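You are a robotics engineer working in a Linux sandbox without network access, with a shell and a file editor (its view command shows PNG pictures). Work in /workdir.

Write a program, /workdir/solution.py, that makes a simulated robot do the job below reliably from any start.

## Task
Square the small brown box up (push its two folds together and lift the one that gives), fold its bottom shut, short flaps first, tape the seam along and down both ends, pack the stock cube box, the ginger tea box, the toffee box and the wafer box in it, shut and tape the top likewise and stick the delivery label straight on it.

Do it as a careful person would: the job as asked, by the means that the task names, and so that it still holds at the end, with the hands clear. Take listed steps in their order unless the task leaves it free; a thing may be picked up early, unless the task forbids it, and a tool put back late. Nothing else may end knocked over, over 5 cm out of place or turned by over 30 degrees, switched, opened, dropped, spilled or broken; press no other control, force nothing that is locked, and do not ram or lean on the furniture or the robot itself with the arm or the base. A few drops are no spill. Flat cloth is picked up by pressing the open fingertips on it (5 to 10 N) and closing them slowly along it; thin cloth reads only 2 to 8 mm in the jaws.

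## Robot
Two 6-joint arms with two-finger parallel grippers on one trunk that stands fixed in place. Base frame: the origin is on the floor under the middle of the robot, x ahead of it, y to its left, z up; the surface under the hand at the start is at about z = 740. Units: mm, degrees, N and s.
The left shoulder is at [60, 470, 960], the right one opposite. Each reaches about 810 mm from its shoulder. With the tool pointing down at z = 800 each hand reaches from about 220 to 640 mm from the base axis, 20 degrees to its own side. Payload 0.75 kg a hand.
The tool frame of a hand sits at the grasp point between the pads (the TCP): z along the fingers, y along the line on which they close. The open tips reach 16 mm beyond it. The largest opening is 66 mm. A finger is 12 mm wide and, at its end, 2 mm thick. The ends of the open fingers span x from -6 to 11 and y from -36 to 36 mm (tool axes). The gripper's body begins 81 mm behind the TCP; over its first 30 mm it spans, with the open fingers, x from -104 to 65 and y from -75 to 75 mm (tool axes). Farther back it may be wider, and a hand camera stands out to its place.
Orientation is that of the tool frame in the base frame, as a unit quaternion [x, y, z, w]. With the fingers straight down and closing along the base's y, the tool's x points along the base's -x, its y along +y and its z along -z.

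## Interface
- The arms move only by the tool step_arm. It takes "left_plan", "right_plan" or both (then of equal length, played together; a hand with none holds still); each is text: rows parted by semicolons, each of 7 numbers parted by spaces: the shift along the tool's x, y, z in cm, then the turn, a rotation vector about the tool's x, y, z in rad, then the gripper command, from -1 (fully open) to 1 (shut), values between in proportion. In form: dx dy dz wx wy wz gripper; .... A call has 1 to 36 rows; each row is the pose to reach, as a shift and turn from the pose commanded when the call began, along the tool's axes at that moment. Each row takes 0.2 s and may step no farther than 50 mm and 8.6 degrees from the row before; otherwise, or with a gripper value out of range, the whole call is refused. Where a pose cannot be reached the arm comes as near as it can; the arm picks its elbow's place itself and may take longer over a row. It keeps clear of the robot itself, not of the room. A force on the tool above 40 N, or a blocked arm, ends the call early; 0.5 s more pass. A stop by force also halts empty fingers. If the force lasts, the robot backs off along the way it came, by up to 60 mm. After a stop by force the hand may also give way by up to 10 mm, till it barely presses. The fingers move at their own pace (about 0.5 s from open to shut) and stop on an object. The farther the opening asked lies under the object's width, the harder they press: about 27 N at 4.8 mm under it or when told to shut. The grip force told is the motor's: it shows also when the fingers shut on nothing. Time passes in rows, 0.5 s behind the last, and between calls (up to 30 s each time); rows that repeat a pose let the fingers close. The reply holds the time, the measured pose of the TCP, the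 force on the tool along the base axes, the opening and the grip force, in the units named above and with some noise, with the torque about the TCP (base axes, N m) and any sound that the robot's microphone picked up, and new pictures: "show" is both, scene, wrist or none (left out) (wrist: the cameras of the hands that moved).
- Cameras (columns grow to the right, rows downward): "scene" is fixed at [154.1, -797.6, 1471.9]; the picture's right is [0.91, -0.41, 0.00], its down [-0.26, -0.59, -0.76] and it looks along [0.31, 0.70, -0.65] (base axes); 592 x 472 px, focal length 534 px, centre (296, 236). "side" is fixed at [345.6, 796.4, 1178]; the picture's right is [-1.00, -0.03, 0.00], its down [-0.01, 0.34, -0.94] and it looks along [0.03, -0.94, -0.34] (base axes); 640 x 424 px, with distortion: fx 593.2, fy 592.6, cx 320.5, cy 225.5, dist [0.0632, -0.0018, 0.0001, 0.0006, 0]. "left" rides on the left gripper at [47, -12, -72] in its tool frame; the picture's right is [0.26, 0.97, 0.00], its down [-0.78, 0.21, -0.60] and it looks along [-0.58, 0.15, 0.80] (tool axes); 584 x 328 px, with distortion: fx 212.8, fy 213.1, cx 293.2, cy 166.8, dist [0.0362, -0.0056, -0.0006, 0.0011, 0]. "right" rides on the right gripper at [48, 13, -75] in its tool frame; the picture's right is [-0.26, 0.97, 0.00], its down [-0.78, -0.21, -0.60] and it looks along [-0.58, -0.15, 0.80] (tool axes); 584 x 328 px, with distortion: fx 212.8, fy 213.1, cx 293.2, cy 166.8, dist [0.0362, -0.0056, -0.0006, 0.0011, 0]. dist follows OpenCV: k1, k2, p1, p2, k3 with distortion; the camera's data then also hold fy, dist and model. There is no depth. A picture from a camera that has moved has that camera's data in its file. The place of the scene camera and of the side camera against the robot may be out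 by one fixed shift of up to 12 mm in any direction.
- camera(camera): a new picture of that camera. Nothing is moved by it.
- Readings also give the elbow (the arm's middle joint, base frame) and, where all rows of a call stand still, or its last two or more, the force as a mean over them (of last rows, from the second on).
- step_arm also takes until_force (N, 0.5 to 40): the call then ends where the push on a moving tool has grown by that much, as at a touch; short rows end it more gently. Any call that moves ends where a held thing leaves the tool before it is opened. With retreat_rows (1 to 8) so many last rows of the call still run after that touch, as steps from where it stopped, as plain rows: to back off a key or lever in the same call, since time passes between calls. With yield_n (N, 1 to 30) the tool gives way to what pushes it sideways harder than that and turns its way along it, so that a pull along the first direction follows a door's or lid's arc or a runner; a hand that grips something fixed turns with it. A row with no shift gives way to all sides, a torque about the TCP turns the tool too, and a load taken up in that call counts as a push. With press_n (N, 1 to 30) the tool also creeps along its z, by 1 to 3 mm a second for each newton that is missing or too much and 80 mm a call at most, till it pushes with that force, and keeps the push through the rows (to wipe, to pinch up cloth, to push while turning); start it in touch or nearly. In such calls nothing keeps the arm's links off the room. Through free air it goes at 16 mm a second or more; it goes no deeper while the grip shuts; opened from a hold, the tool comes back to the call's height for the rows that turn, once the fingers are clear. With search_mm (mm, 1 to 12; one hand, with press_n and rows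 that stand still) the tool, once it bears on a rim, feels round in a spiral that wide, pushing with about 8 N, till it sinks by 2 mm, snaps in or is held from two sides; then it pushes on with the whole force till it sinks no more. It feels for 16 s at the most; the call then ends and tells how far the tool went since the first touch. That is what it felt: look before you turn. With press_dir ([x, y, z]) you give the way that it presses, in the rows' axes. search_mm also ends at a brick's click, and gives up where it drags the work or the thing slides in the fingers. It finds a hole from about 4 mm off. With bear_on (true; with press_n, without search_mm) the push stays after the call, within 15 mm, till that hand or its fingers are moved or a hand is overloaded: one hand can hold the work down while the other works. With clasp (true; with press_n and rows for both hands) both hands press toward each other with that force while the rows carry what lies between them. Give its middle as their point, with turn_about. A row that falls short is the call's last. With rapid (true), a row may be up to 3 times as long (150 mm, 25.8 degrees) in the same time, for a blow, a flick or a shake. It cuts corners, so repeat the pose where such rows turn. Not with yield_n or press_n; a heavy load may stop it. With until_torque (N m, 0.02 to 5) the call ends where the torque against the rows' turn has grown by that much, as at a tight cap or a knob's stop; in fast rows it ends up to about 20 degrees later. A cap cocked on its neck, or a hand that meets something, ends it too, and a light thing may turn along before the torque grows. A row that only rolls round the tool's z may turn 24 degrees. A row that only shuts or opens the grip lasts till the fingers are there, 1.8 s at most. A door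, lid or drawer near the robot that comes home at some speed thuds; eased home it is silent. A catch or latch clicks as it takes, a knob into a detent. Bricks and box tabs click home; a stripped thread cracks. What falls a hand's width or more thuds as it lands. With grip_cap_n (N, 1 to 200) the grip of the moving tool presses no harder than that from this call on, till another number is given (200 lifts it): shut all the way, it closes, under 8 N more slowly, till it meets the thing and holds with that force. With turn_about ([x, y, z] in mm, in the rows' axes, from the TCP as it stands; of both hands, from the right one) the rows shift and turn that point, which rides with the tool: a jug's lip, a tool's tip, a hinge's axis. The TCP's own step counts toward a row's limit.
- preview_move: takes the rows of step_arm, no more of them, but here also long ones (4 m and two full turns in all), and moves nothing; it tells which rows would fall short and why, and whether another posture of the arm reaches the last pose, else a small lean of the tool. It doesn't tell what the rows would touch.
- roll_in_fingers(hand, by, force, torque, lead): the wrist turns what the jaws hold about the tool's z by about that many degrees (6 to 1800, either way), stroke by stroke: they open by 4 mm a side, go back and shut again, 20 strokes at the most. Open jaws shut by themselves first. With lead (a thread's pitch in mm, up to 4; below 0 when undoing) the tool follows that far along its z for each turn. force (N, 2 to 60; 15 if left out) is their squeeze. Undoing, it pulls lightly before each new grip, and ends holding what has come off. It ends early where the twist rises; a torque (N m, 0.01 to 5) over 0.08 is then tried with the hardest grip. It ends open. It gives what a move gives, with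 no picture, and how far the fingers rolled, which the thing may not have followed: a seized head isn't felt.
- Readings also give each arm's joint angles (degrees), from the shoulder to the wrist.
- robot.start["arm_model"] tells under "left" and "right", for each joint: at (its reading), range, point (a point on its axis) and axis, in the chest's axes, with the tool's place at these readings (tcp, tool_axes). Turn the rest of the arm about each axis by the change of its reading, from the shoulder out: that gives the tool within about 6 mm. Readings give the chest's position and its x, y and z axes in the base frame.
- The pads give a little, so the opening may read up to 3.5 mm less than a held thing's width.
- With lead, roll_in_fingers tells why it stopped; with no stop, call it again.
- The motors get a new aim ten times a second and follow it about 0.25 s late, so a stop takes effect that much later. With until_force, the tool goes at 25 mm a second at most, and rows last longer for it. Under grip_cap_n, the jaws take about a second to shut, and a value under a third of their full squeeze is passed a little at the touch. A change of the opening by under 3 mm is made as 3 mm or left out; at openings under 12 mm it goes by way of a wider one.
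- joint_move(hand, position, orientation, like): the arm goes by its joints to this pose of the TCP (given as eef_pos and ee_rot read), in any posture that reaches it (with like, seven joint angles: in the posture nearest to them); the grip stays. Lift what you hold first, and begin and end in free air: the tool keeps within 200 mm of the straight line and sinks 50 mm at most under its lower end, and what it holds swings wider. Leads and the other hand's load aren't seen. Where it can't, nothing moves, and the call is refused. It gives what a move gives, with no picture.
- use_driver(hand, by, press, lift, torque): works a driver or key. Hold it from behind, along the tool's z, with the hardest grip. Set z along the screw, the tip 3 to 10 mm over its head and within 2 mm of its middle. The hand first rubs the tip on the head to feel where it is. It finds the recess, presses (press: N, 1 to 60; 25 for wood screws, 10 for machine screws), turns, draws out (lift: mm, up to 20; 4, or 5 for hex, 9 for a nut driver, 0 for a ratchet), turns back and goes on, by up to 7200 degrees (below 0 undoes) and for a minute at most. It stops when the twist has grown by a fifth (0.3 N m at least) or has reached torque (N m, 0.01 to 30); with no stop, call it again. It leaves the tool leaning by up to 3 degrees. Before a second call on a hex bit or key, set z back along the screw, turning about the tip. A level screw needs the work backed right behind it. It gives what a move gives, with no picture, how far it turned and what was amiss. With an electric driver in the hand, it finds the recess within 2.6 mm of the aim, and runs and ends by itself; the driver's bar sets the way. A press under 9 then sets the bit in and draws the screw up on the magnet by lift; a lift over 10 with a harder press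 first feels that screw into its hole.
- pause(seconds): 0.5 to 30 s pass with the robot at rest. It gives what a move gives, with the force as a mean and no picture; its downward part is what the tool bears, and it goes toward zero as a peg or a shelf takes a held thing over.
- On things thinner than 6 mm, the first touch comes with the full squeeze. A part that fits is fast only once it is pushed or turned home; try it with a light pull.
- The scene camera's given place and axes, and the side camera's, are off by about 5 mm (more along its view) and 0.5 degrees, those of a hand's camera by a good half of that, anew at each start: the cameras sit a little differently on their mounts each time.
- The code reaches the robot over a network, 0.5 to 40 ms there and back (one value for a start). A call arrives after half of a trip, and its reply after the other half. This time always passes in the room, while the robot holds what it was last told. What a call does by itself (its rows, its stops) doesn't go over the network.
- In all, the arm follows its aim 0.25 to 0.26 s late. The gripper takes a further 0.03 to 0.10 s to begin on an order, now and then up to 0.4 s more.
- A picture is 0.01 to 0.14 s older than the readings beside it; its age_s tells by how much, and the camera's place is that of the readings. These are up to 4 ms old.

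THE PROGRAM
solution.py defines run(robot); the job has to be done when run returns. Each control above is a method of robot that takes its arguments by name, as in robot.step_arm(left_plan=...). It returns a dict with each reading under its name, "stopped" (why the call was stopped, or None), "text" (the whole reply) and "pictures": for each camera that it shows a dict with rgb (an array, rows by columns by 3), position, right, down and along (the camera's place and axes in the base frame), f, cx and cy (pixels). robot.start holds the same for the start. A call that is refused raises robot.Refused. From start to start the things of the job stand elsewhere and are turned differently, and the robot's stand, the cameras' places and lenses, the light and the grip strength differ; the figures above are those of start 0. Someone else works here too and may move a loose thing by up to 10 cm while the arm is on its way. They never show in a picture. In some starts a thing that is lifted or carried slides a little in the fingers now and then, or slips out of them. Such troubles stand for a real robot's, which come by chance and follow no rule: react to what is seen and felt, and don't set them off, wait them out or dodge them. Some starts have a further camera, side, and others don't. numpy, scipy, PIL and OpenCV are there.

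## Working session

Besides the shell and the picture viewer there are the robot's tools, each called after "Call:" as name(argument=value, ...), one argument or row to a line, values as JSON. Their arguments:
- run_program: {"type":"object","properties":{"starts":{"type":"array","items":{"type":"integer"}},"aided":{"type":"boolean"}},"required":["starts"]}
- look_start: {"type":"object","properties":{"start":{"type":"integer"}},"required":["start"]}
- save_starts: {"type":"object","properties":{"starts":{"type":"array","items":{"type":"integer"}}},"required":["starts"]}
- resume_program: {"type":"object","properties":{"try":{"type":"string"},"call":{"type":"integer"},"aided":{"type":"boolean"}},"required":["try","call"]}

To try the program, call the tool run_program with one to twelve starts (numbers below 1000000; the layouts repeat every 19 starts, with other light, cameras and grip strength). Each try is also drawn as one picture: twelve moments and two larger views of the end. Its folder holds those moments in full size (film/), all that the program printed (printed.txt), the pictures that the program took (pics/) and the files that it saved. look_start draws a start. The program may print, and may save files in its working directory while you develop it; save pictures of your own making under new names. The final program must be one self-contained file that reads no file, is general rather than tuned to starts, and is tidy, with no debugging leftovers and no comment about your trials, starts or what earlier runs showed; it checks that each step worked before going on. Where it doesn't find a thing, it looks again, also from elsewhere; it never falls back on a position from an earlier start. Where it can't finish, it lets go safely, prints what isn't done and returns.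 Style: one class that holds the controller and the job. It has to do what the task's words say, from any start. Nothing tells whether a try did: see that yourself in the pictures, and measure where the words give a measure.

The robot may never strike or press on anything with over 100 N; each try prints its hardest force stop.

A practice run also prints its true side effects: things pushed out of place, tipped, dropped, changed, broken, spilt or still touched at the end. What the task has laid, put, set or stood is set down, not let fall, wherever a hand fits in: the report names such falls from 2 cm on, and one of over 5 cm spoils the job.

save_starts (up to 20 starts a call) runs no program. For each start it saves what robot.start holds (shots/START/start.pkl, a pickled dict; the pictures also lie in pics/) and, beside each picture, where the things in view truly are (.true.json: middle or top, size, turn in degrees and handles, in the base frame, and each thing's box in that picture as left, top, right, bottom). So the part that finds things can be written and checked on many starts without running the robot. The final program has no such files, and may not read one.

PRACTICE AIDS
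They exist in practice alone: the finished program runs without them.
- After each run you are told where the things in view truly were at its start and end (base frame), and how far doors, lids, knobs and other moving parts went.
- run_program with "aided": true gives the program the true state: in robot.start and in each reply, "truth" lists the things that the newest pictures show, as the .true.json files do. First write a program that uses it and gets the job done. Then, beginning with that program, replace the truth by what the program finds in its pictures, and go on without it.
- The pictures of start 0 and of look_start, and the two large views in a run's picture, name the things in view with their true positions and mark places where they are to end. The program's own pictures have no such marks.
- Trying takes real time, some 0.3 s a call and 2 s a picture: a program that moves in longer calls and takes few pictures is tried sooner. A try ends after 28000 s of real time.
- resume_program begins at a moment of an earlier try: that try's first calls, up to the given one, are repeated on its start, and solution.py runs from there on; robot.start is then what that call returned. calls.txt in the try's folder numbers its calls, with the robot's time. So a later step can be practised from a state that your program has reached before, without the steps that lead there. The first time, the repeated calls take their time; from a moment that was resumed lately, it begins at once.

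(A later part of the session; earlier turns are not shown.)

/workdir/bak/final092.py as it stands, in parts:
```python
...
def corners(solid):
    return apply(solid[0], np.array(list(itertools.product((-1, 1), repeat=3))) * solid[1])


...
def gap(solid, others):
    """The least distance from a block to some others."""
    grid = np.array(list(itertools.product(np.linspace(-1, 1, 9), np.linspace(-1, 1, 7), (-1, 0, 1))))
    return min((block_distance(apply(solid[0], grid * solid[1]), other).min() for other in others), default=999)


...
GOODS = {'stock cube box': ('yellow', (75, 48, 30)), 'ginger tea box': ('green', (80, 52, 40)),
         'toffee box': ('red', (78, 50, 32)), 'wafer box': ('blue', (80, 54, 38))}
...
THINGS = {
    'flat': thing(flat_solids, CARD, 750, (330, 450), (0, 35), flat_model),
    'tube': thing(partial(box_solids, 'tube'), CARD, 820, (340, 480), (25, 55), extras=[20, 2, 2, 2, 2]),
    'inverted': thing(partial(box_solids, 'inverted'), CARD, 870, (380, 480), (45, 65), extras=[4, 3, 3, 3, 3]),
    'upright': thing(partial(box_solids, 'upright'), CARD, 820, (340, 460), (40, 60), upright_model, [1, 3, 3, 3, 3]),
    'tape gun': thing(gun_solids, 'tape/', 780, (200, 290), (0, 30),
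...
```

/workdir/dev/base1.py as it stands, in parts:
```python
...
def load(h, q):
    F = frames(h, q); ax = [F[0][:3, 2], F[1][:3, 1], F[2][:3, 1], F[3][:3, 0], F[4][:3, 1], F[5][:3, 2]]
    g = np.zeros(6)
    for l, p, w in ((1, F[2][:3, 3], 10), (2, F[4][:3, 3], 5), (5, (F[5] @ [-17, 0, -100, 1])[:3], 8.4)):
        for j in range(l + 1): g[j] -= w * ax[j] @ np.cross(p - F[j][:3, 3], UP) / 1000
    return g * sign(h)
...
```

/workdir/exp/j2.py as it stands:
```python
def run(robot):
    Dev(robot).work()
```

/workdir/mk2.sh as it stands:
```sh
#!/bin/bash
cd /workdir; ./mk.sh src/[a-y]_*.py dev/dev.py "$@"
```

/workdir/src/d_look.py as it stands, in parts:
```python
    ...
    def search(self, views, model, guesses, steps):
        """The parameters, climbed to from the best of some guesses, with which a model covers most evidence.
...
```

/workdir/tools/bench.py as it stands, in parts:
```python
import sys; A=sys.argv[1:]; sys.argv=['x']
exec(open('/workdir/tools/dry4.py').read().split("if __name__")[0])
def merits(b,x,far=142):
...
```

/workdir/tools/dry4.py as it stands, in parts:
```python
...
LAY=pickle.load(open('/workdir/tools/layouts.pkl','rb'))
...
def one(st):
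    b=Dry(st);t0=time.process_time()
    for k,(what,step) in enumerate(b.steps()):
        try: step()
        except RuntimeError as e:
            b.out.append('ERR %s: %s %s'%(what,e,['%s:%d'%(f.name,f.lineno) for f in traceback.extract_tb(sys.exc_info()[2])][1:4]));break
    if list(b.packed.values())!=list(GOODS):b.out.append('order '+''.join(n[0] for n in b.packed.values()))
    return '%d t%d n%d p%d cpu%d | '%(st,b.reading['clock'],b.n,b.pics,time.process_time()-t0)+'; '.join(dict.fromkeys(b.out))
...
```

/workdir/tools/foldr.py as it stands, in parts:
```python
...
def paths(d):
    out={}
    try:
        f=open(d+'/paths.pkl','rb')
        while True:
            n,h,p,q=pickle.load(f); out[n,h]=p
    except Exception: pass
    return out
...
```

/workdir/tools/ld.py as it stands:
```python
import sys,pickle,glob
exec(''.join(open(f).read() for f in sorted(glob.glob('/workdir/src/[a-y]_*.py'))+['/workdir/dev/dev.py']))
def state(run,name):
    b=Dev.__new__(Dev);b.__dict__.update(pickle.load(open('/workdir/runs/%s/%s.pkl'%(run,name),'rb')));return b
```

```bash
cd /workdir && python3 - <<'EOF'
import pickle, glob, re, numpy as np
np.set_printoptions(precision=0, suppress=True, linewidth=200)
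for f in sorted(glob.glob('runs/0[6789]*/paths.pkl')):
    fh = open(f, 'rb'); recs = []
    try:
        while 1: recs.append(pickle.load(fh))
    except EOFError: pass
    log = open(f.replace('paths.pkl', 'log.txt')).read().split('\n')
    msgs = {}
    for l in log:
        if l.startswith('> ') and 'heard' not in l: msgs.setdefault(int(l.split()[1]), []).append(l)
    for i, (n, h, p, q) in enumerate(recs):
        p = np.degrees(p); m = ' '.join(msgs.get(n, []))
        nxt = next((np.degrees(r[3]) for r in recs[i + 1:] if r[1] == h), None)
        bad = (np.abs(p[:, 4]) < 15) & (np.abs(p[:, 5]) > 160)
        if 'blocked' in m:
            k = int(re.search(r'row (\d+)', m)[1]) - 1
            print('BLOCK', f[5:-10], n, h[0], p[max(k - 2, 0)], p[min(k, len(p) - 1)], 'after', nxt)
        elif bad.any():
            print('near ', f[5:-10], n, h[0], p[bad][np.abs(p[bad][:, 5]).argmax()], m[:50])
EOF
```

```text
near  069_start25 50 r [  34.  -23.  116.   67.   13. -162.] 
BLOCK 069_start25 105 r [ 20.   2. 124.   8.  51.  23.] [ 22.   2. 122.   7.  53.  26.] after [ 15.   1. 122.   4.  54.  24.]
BLOCK 069_start7 61 r [ 28.   4. 122.   3.  52.  14.] [ 30.   4. 120.   3.  54.  16.] after [ 23.   3. 121.  -2.  54.  16.]
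near  070_start25 50 r [  34.  -23.  116.   67.   13. -162.] 
near  078_start22 12 l [  63.   49.   38.  -70.   14. -163.] > 12 left hand out of reach, approached as far as 
near  078_start22 219 r [-10.  17. 137.  11.  12. 161.] 
near  078_start22 251 r [-10.  17. 137.  11.  12. 161.] 
near  078_start22 252 r [-10.  17. 137.  11.  12. 161.] 
near  078_start25 17 l [  72.   45.   54. -102.  -15. -161.] 
near  078_start25 489 r [-24.  16. 141.  15.   9. 161.] 
near  078_start25 494 r [-24.  16. 141.  15.   9. 161.] 
near  078_start25 495 r [-24.  16. 141.  15.   9. 161.] 
near  078_start25 517 r [-23.  16. 141.  12.   9. 167.] 
near  078_start25 522 r [-23.  16. 141.  12.   9. 167.] 
near  078_start25 523 r [-23.  16. 141.  12.   9. 167.] 
near  078_start25 545 r [-27.  12. 147.  11.  10. 164.] 
near  078_start25 550 r [-27.  12. 147.  11.  10. 164.] 
near  078_start25 551 r [-27.  12. 147.  11.  10. 164.] 
near  078_start36 26 l [  38.    5.   80.   70.   13. -160.] 
near  079_start21 607 r [-25.  17. 138.  11.   9. 161.] 
near  079_start21 634 r [-25.  17. 138.  11.   9. 161.] 
near  079_start21 635 r [-25.  17. 138.  11.   9. 161.] 
near  079_start25 17 l [  73.   45.   54. -103.  -15. -161.] 
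near  079_start25 577 r [-23.  16. 139.  14.  10. 163.] 
near  079_start25 604 r [-23.  16. 139.  14.  10. 163.] 
near  079_start25 605 r [-23.  16. 139.  14.  10. 163.] 
near  079_start38 18 l [ 52.  30.  47.  -6. -14. 172.] 
near  079_start42 125 r [ -7.  13. 138.   6.  15. 164.] 
near  079_start42 126 r [ -7.  17. 139.  10.  10. 161.] 
near  079_start42 127 r [ -7.  17. 139.  10.  10. 161.] 
near  079_start42 154 r [ -7.  17. 139.  10.  10. 161.] 
near  079_start42 155 r [ -7.  17. 139.  10.  10. 161.] 
near  079_start42 156 r [ -7.  17. 139.  10.  10. 161.] 
near  079_start42 157 r [ -7.  17. 139.  10.  10. 161.] 
near  079_start42 158 r [ -7.  14. 139.   7.  13. 163.] 
near  079_start42 409 r [ -7.  12. 139.   6.  14. 165.] 
near  079_start42 410 r [ -7.  17. 139.  10.  10. 161.] 
near  079_start42 411 r [ -7.  17. 139.  10.  10. 161.] 
near  079_start42 437 r [ -7.  17. 139.  10.  10. 161.] 
near  079_start42 438 r [ -7.  17. 139.  10.  10. 161.] 
near  079_start42 439 r [ -7.  17. 139.  10.  10. 161.] 
near  079_start42 440 r [ -7.  17. 139.  10.  10. 161.] 
near  079_start42 441 r [ -7.  14. 139.   7.  13. 164.] 
near  079_start46 38 r [ 56.  18.  97.  68.  14. 161.] 
BLOCK 079_start49 336 r [ 49.  -9. 122. -58. -15.  58.] [ 51. -10. 122. -53. -14.  54.] after [ 44.  -9. 121. -61. -14.  45.]
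near  079_start53 28 l [  31.   -2.   85.  -70.   13. -166.] 
near  081_start58 36 r [ 11.  19.  59. -91.   9. 171.] 
near  081_start58 37 r [ 11.  19.  58. -91. -11. 171.] 
near  081_start64 225 r [ -3.  16. 141.   5.   8. 167.] 
near  081_start64 252 r [ -3.  16. 141.   5.   8. 167.] 
near  081_start64 253 r [ -3.  16. 141.   5.   8. 167.] 
near  081_start64 254 r [ -4.  16. 140.   6.   8. 164.] 
near  081_start64 485 r [ -4.  16. 140.   4.   8. 168.] 
near  081_start64 511 r [ -4.  16. 140.   4.   8. 168.] 
near  081_start64 512 r [ -4.  16. 140.   4.   8. 168.] 
near  081_start64 513 r [ -4.  17. 139.   6.   9. 165.] 
near  084_start76 12 l [ 56.  47.  62.  -9.  15. 163.] 
near  084_start80 129 r [ -8.  12. 139.   6.  14. 164.] 
near  084_start80 130 r [ -8.  17. 139.  10.  10. 160.] 
near  084_start80 131 r [ -8.  17. 139.  10.  10. 160.] 
near  084_start80 157 r [ -8.  17. 139.  10.  10. 160.] 
near  084_start80 158 r [ -8.  17. 139.  10.  10. 160.] 
near  084_start80 159 r [ -8.  17. 139.  10.  10. 160.] 
near  084_start80 160 r [ -8.  17. 139.  10.  10. 160.] 
near  084_start80 161 r [ -8.  14. 139.   7.  13. 163.] 
near  084_start80 493 r [ -8.  12. 139.   6.  14. 165.] 
near  084_start80 494 r [ -8.  17. 139.  10.   9. 161.] 
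near  084_start80 495 r [ -8.  17. 139.  10.   9. 161.] 
near  084_start80 521 r [ -8.  17. 139.  10.   9. 161.] 
near  084_start80 522 r [ -8.  17. 139.  10.   9. 161.] 
near  084_start80 523 r [ -8.  17. 139.  10.   9. 161.] 
near  084_start80 524 r [ -8.  17. 139.  10.   9. 161.] 
near  084_start80 525 r [ -8.  14. 139.   7.  12. 164.] 
near  084_start82 17 l [  73.   46.   52. -102.  -15. -161.] 
near  084_start82 457 r [-23.  16. 140.  16.   9. 160.] 
near  084_start82 484 r [-23.  16. 140.  16.   9. 160.] 
near  084_start82 485 r [-23.  16. 140.  16.   9. 160.] 
near  084_start85 47 r [ 27.  15.  88. -63.  14. 162.] 
near  084_start89 35 r [   4.    1.   97. -122.  -13.  167.] 
near  084_start91 28 l [  31.   -3.   85.  -69.   13. -166.] 
near  084_start91 49 r [   6.  -40.  128.  -77.   14. -167.] 
near  085_start102 62 l [  65.   24.   92.  -67.   13. -161.] 
near  085_start102 77 l [  44.    1.   88.   64.   13. -168.] 
near  085_start102 137 r [ -1.  13.  84. -25.  14. 175.] 
near  085_start102 226 l [  42.   -3.   87.   65.   13. -167.] 
near  085_start102 235 r [  19.    1.   96. -117.   14.  170.] 
near  085_start104 47 r [ 27.  15.  88. -63.  14. 162.] 
near  085_start112 26 l [  38.    6.   80.   70.   13. -161.] 
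near  085_start113 571 r [-18.  18. 137.  11.  11. 160.] 
near  085_start113 576 r [-18.  18. 137.  11.  11. 160.] 
near  085_start113 577 r [-18.  18. 137.  11.  11. 160.] 
BLOCK 085_start113 595 l [  43.   51.   70. -100.  -50.   68.] [  44.   54.   67. -100.  -49.   69.] after [  43.   53.   70. -101.  -50.   69.]
BLOCK 085_start113 595 r [   7.    9.  140. -100.  -45.   43.] [ 11.  13. 139. -94. -43.  39.] after [  6.   8. 138. -96. -45.  52.]
near  085_start113 660 r [-19.  18. 137.  11.  11. 160.] 
near  085_start113 691 r [-19.  18. 137.  11.  11. 160.] 
near  085_start113 692 r [-19.  18. 137.  11.  11. 160.] 
near  085_start113 759 r [-19.  17. 138.  11.  10. 161.] 
near  085_start113 764 r [-19.  17. 138.  11.  10. 161.] 
near  085_start113 765 r [-19.  17. 138.  11.  10. 161.] 
BLOCK 085_start96 188 l [ 55.  47.  78. -57. -42. 143.] [ 55.  47.  77. -58. -42. 134.] after [ 55.  53.  77. -57. -41. 142.]
BLOCK 085_start96 188 r [-11.  20. 133.  81.  87.  22.] [-11.  20. 133.  83.  87.  12.] after [-11.  21. 134.  81.  87.  21.]
BLOCK 085_start96 203 l [ 57.  53.  70. -56. -39. 143.] [ 56.  50.  71. -59. -39. 146.] after [ 57.  58.  71. -56. -39. 144.]
BLOCK 085_start96 203 r [-16.  26. 131.  77.  89.  19.] [-14.  22. 130.  78.  90.  23.] after [-15.  24. 131.  77.  89.  19.]
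near  091_start102 139 r [ -3.  16. 142.   5.   7. 167.] 
near  091_start102 167 r [ -3.  16. 142.   5.   7. 167.] 
near  091_start102 168 r [ -3.  16. 142.   5.   7. 167.] 
near  091_start102 169 r [ -3.  16. 140.   6.   8. 164.] 
near  091_start118 130 r [ -8.  12. 139.   6.  14. 164.] 
near  091_start118 193 r [ -7.  12. 139.   6.  14. 166.] 
near  091_start118 194 r [ -7.  17. 139.   9.  10. 162.] 
near  091_start118 195 r [ -7.  17. 139.   9.  10. 162.] 
near  091_start118 205 r [ -7.  17. 139.   9.  10. 162.] 
near  091_start118 206 r [ -7.  17. 139.   9.  10. 162.] 
near  091_start118 207 r [ -7.  17. 139.   9.  10. 162.] 
near  091_start118 208 r [ -7.  17. 139.   9.  10. 162.] 
near  091_start118 209 r [ -7.  14. 139.   7.  13. 165.] 
near  091_start118 218 r [ -7.  13. 137.   4.  15. 168.] 
near  091_start118 219 r [ -7.  17. 138.   7.  10. 165.] 
near  091_start118 220 r [ -7.  17. 138.   7.  10. 165.] 
near  091_start118 241 r [ -7.  17. 138.   7.  10. 165.] 
near  091_start118 242 r [ -7.  17. 138.   7.  10. 165.] 
near  091_start118 243 r [ -7.  17. 138.   7.  10. 165.] 
near  091_start118 244 r [ -7.  17. 138.   7.  10. 165.] 
near  091_start118 245 r [ -7.  14. 137.   5.  13. 167.] 
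near  091_start118 274 r [ -7.  15. 137.   5.  14. 168.] 
near  091_start118 275 r [ -7.  18. 137.   7.  11. 166.] 
near  091_start118 276 r [ -7.  18. 137.   7.  11. 166.] 
near  091_start118 287 r [ -7.  18. 137.   7.  11. 166.] 
near  091_start118 288 r [ -7.  18. 137.   7.  11. 166.] 
near  091_start118 289 r [ -7.  18. 137.   7.  11. 166.] 
near  091_start118 290 r [ -7.  18. 137.   7.  11. 166.] 
near  091_start118 291 r [ -7.  15. 137.   5.  14. 168.] 
near  091_start118 300 r [ -7.  13. 137.   3.  15. 170.] 
near  091_start118 301 r [ -7.  17. 137.   6.  10. 167.] 
near  091_start118 302 r [ -7.  17. 137.   6.  10. 167.] 
near  091_start118 329 r [ -7.  17. 137.   6.  10. 167.] 
near  091_start118 330 r [ -7.  17. 137.   6.  10. 167.] 
near  091_start118 331 r [ -7.  17. 137.   6.  10. 167.] 
near  091_start118 332 r [ -7.  17. 137.   6.  10. 167.] 
near  091_start118 333 r [ -7.  15. 137.   4.  13. 169.] 
near  091_start118 623 r [ -8.  12. 139.   6.  14. 164.] 
near  091_start118 624 r [ -8.  17. 139.  10.  10. 160.] 
near  091_start118 625 r [ -8.  17. 139.  10.  10. 160.] 
near  091_start120 17 l [  73.   46.   53. -102.  -15. -161.] 
near  091_start120 506 r [-22.  16. 139.  13.  10. 164.] 
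near  091_start120 533 r [-22.  16. 139.  13.  10. 164.] 
near  091_start120 534 r [-22.  16. 139.  13.  10. 164.] 
near  091_start125 181 r [  57.  -15.  123. -159.   -2.  164.] 
near  091_start125 182 r [  57.  -16.  125. -161.    1.  166.] 
near  091_start131 24 l [  57.   21.   87.   22.   13. -160.] 
near  091_start131 26 l [  38.    5.   81.   70.   13. -161.] 
```

```bash
cd /workdir; cat tools/dry4.py; ls tools
```

```text
# dry4.py starts...: the whole job, kinematic only
import sys,os
os.environ['OMP_NUM_THREADS']=os.environ['OPENBLAS_NUM_THREADS']='1'
exec(open('/workdir/tools/ld.py').read())
LAY=pickle.load(open('/workdir/tools/layouts.pkl','rb'))
class Dry(Packer):
    def __init__(s,st):
        class R:
            class Refused(Exception):pass
            start=pickle.load(open('/workdir/shots/%d/start.pkl'%st,'rb'))
        Packer.__init__(s,R);s.st=st;s.out=[];s.n=0;s.pics=0
    def call(s,control,**a):
        r=dict(s.reading);r['text']='clock';r['stopped']=None;n=0;s.n+=1;s.heard='rip snap'
        for h in SIDE:
            r[h+'_joint angles']=np.insert(np.degrees(s.wanted[h]),2,0)
            if h+'_plan' in a:
                f=sys._getframe(4);r[h+'_width']=s.opening[h] or (f.f_locals['width'] if f.f_code.co_name=='take' else r[h+'_width'] if h in s.holding else 2.4)
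                A=np.array([[0]*7]+[[float(v) for v in x.split()] for x in a[h+'_plan'].split(';')]);n=len(A)
                Rr=Rotation.from_rotvec(A[:,3:6]);d=np.linalg.norm(np.diff(A[:,:3],axis=0),axis=1).max()*10;t=np.degrees((Rr[:-1].inv()*Rr[1:]).magnitude()).max()
                if d>50 or t>8.6: s.out.append('STEP %s %.0f %.1f %s'%(h,d,t,f.f_code.co_name))
        r['clock']+=.2*n+.3;s.reading=r;return r
    def play(s,paths,**o):
        for h,p in paths.items():
            if not len(p):continue
            if len(paths)==1:
                g=s.arm_gap(h,np.array(p)).min()
                if g<float(os.environ.get('G',-9)):s.out.append('ARMS %s %.0f'%(s.caller(),g))
            ig=('box','table','arm',sys._getframe(2).f_locals.get('name'),sys._getframe(3).f_locals.get('name'));c=s.clearance(h,np.array(p),ig,max(s.opening[h],s.reading[h+'_width']*(h in s.holding))).min()
            if c<0 and not s.caller().startswith('peel'):s.out.append('HIT %s %s %.0f'%(s.caller(),min((n for n in s.solids if n not in ig),key=lambda n:s.clearance(h,np.array(p),[m for m in s.solids if m!=n]+['table','arm']).min())[:6],c))
        return Packer.play(s,paths,**o)
    def caller(s):
        f=sys._getframe(2)
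        while f.f_code.co_name in('move','together','both','reach','travel','jaws','settle'):f=f.f_back
        return '%s:%d'%(f.f_code.co_name,f.f_lineno)
    def survey(s):
        for n,x in LAY[s.st].items(): s.note(n,np.r_[x,0] if n=='tape gun' else x)
        s.table={9:(250,490),0:(245,435),16:(300,335),18:(245,400),2:(215,395),6:(222,390),13:(210,340),15:(210,400)}.get(s.st,(210,440))
    def picture(s,h):
        s.pics+=1;return dict(hand=h,joints=s.joints(h))
    def spot(s,v,name,*a,**k):return [s.known[name]]
    def fit(s,views,name,*a):return s.known[name],True
    def taped(s,end,looks=3):
        try:Packer.taped(s,end)
        except KeyError:return sys._getframe(1).f_code.co_name!='turn_over'
    def sliding(s,*a):
        if len(a)==3 and sys._getframe(3).f_code.co_name!='fold_short_flaps':s.out.append('slide-'+sys._getframe(3).f_code.co_name)
        return Packer.sliding(s,*a)
    def log(s,*a):pass
    def in_box(s,n):return np.ones((9,3))
    def search(s,v,m,g,st):return g[0]
    def cover(s,*a):return 0
    def unmoved(s,*a):s.pics+=1;return True
    def see_gun(s,**k):s.pics+=1
    def reach(s,hand,poses,ignore=(),*a):
        m,p=s.rate(hand,poses,ignore,*a)
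        if m<float(os.environ.get('M',5)):s.out.append('%s %s m%.0f'%(s.caller(),hand[0],m)+('(e%.0f c%.0f)'%(s.ease(p),s.clearance(hand,p,(*ignore,'arm'),*a).min()) if p is not None else ''))
        Packer.reach(s,hand,poses,ignore,*a)
    def shift_goods(s,name,*a):
        ok=Packer.shift_goods(s,name,*a);sys._getframe(1).f_code.co_name!='next_goods' and s.out.append('%s->%s'%(name[:3],ok and fmt(s.known[name][:2])));return ok
    def take(s,h,name,*a):
        o=Packer.take(s,h,name,*a)
        if np.ndim(o[0]) or (o[:2]!=[15,76] if name=='tape gun' else o[1] or abs(o[0])>24):s.out.append('%s %s%s'%(h[0],name[:3],fmt(np.hstack(o))))
        return o
    def choose_places(s):
        p=Packer.choose_places(s)
        if np.abs(s.bench-BENCH).max():s.out.append('bench '+fmt(s.bench))
        if np.abs(s.filling-FILLING).max():s.out.append('fill '+fmt(s.filling))
    def choose_drag(s):
        a,p=Packer.choose_drag(s)
        if p.any():s.after=dragged(s.known['flat'],a,p);s.out.append('drag %d %s->%s'%(a,fmt(p[:2]),fmt(s.after)))
        return a,p
    def see(s,h,name,*a,**k):
        if name=='flat' and hasattr(s,'after'):s.note('flat',s.after)
        return Packer.see(s,h,name,*a,**k)
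    def pressing(s,*a):return 40 if sys._getframe(1).f_code.co_name=='shut' else 22
    def bear(s,h,f):s.move({h:shifted(s.aim(h),-10*UP)});return 10
    def travel(s,h,g):
        t=s.reading['clock'];c=time.process_time();Packer.travel(s,h,g)
        if s.load[h][:3].any() and os.environ.get('T'):s.out.append('gun %.0fs cpu%.1f'%(s.reading['clock']-t,time.process_time()-c))
if os.path.exists('/workdir/tools/dry_more.py'):exec(open('/workdir/tools/dry_more.py').read())
def one(st):
    b=Dry(st);t0=time.process_time()
    for k,(what,step) in enumerate(b.steps()):
        try: step()
        except RuntimeError as e:
            b.out.append('ERR %s: %s %s'%(what,e,['%s:%d'%(f.name,f.lineno) for f in traceback.extract_tb(sys.exc_info()[2])][1:4]));break
    if list(b.packed.values())!=list(GOODS):b.out.append('order '+''.join(n[0] for n in b.packed.values()))
    return '%d t%d n%d p%d cpu%d | '%(st,b.reading['clock'],b.n,b.pics,time.process_time()-t0)+'; '.join(dict.fromkeys(b.out))
if __name__=='__main__':
    import multiprocessing as mp
    with mp.Pool(os.cpu_count()) as P:
        for r in P.imap(one,[int(a) for a in sys.argv[1:]] or range(19)):print(r,flush=True)
anch.py
astdiff.py
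bench.py
cls.py
crop.py
drops.py
dry.py
dry2.py
dry3.py
dry4.py
dry5.py
ed.py
expo.py
expo2.py
fitarm.py
fitarm2.py
fitkp.py
flapsee.py
flex.py
flex2.py
foldl.py
foldr.py
folds.py
full.py
gdrops.py
gfetch.py
grip.py
gseat.py
gsee.py
gunfit.py
gunfit2.py
gunfit3.py
gunfit4.py
gunfit5.py
gunmap.py
gunv.py
holds.py
lab.py
lab2.py
lay.py
layouts.pkl
layouts.py
ld.py
mont.py
names.py
off.py
ov.py
paths.py
pk.py
plot.py
pnp.py
q2max.py
rollq.py
sag.py
sag2.py
sag3.py
sawerr.py
show.py
skew.py
st.py
sub.py
surv.py
t_cal.py
t_kin.py
t_rep.py
tapesheet.py
why.py
wrap.py
```

```bash
cd /workdir
cat > tools/dry6.py <<'EOF'
# dry6.py first last | seeds...: the kinematic job on made-up layouts (known ones, shaken)
import sys
src=open('/workdir/tools/dry4.py').read().split("if __name__=='__main__':")[0];exec(src)
TAB=lambda st:{9:(250,490),0:(245,435),16:(300,335),18:(245,400),2:(215,395),6:(222,390),13:(210,340),15:(210,400)}.get(st,(210,440))
def shaken(seed):
    g=np.random.default_rng(seed);st=seed%19;old={n:np.r_[x,0] if n=='tape gun' else np.array(x,float) for n,x in LAY0[st].items()}
    for n in ['flat','feeder','tape gun',*GOODS]*1:
        others=[b for m,x in old.items() if m!=n for b in THINGS[m]['solids'](x)]
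        room=lambda x:min(gap(b,others) for b in THINGS[n]['solids'](x))
        ext=lambda x:np.vstack([corners(b) for b in THINGS[n]['solids'](x)])
        A=np.array([LAY0[k][m][:3] for k in range(19) for m in (GOODS if n in GOODS else [n])])
        for _ in range(200):
            x=old[n].copy();x[:3]+=g.uniform(-1,1,3)*([45,45,180] if n in GOODS else [35,35,20])
            x[:2]=np.clip(x[:2],A.min(0)[:2],A.max(0)[:2])
            if n not in GOODS:x[2]=np.clip(x[2],A[:,2].min()-2,A[:,2].max()+2)
            if room(x)>=min(room(old[n]),30) and ext(x)[:,0].min()>=min(ext(old[n])[:,0].min(),TAB(st)[0]) and ext(x)[:,1].max()<TAB(st)[1]:old[n]=x;break
    return {n:x[:3] if n=='tape gun' else x for n,x in old.items()}
LAY0=copy.deepcopy(LAY)
def two(seed):
    LAY[seed%19]=shaken(seed)
    try:return '%d/'%seed+one(seed%19)
    except Exception as e:return '%d/ ERR CRASH %s'%(seed,traceback.format_exc()[-400:].replace('\n',' '))
if __name__=='__main__':
    import multiprocessing as mp
    a=[int(v) for v in sys.argv[2:]]
    with mp.Pool(os.cpu_count()) as P:
        for r in P.imap(two,range(*a) if sys.argv[1]=='range' else a):print(r,flush=True)
EOF
nproc; (nohup nice python3 tools/dry6.py range 0 114 > /tmp/dry6.txt 2>&1 &); ./mk2.sh exp/j2.py; sleep 100; cat /tmp/dry6.txt
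```

```text
2
0/0 t1059 n340 p68 cpu23 | bench [355 -130 -34]; drag -130 [-49 49]->[451 -238 -67]; tof->[283 80]; slide-turn_over
1/1 t1103 n363 p71 cpu24 | bench [355 -130 -34]; sto->[355 120]; slide-turn_over
2/2 t1105 n353 p69 cpu22 | bench [355 -130 -34]; sto->[310 80]; slide-turn_over; r waf[-24 9 1]
3/3 t1120 n359 p69 cpu23 | bench [355 -130 -34]; slide-turn_over; l sto[-12 17 -1]
4/4 t1062 n340 p67 cpu32 | bench [345 -130 -37]; fill [370 -205 0]; slide-turn_over
5/5 t1134 n368 p71 cpu27 | bench [355 -130 -34]; sto->[310 280]; slide-turn_over
6/6 t98 n47 p9 cpu11 | bench [345 -130 -34]; drag 0 [70 0]->[415 -296 -126]; sto->[490 200]; tof->[490 320]; drag 130 [-49 49]->[394 -275 -144]; drag 0 [0 40]->[394 -235 -144]; drag 0 [0 40]->[394 -195 -144]; square:1715 l m-999; ERR square the box: the left hand cannot get at its work ['square:1715', 'together:1567', 'reach:57']; order 
```

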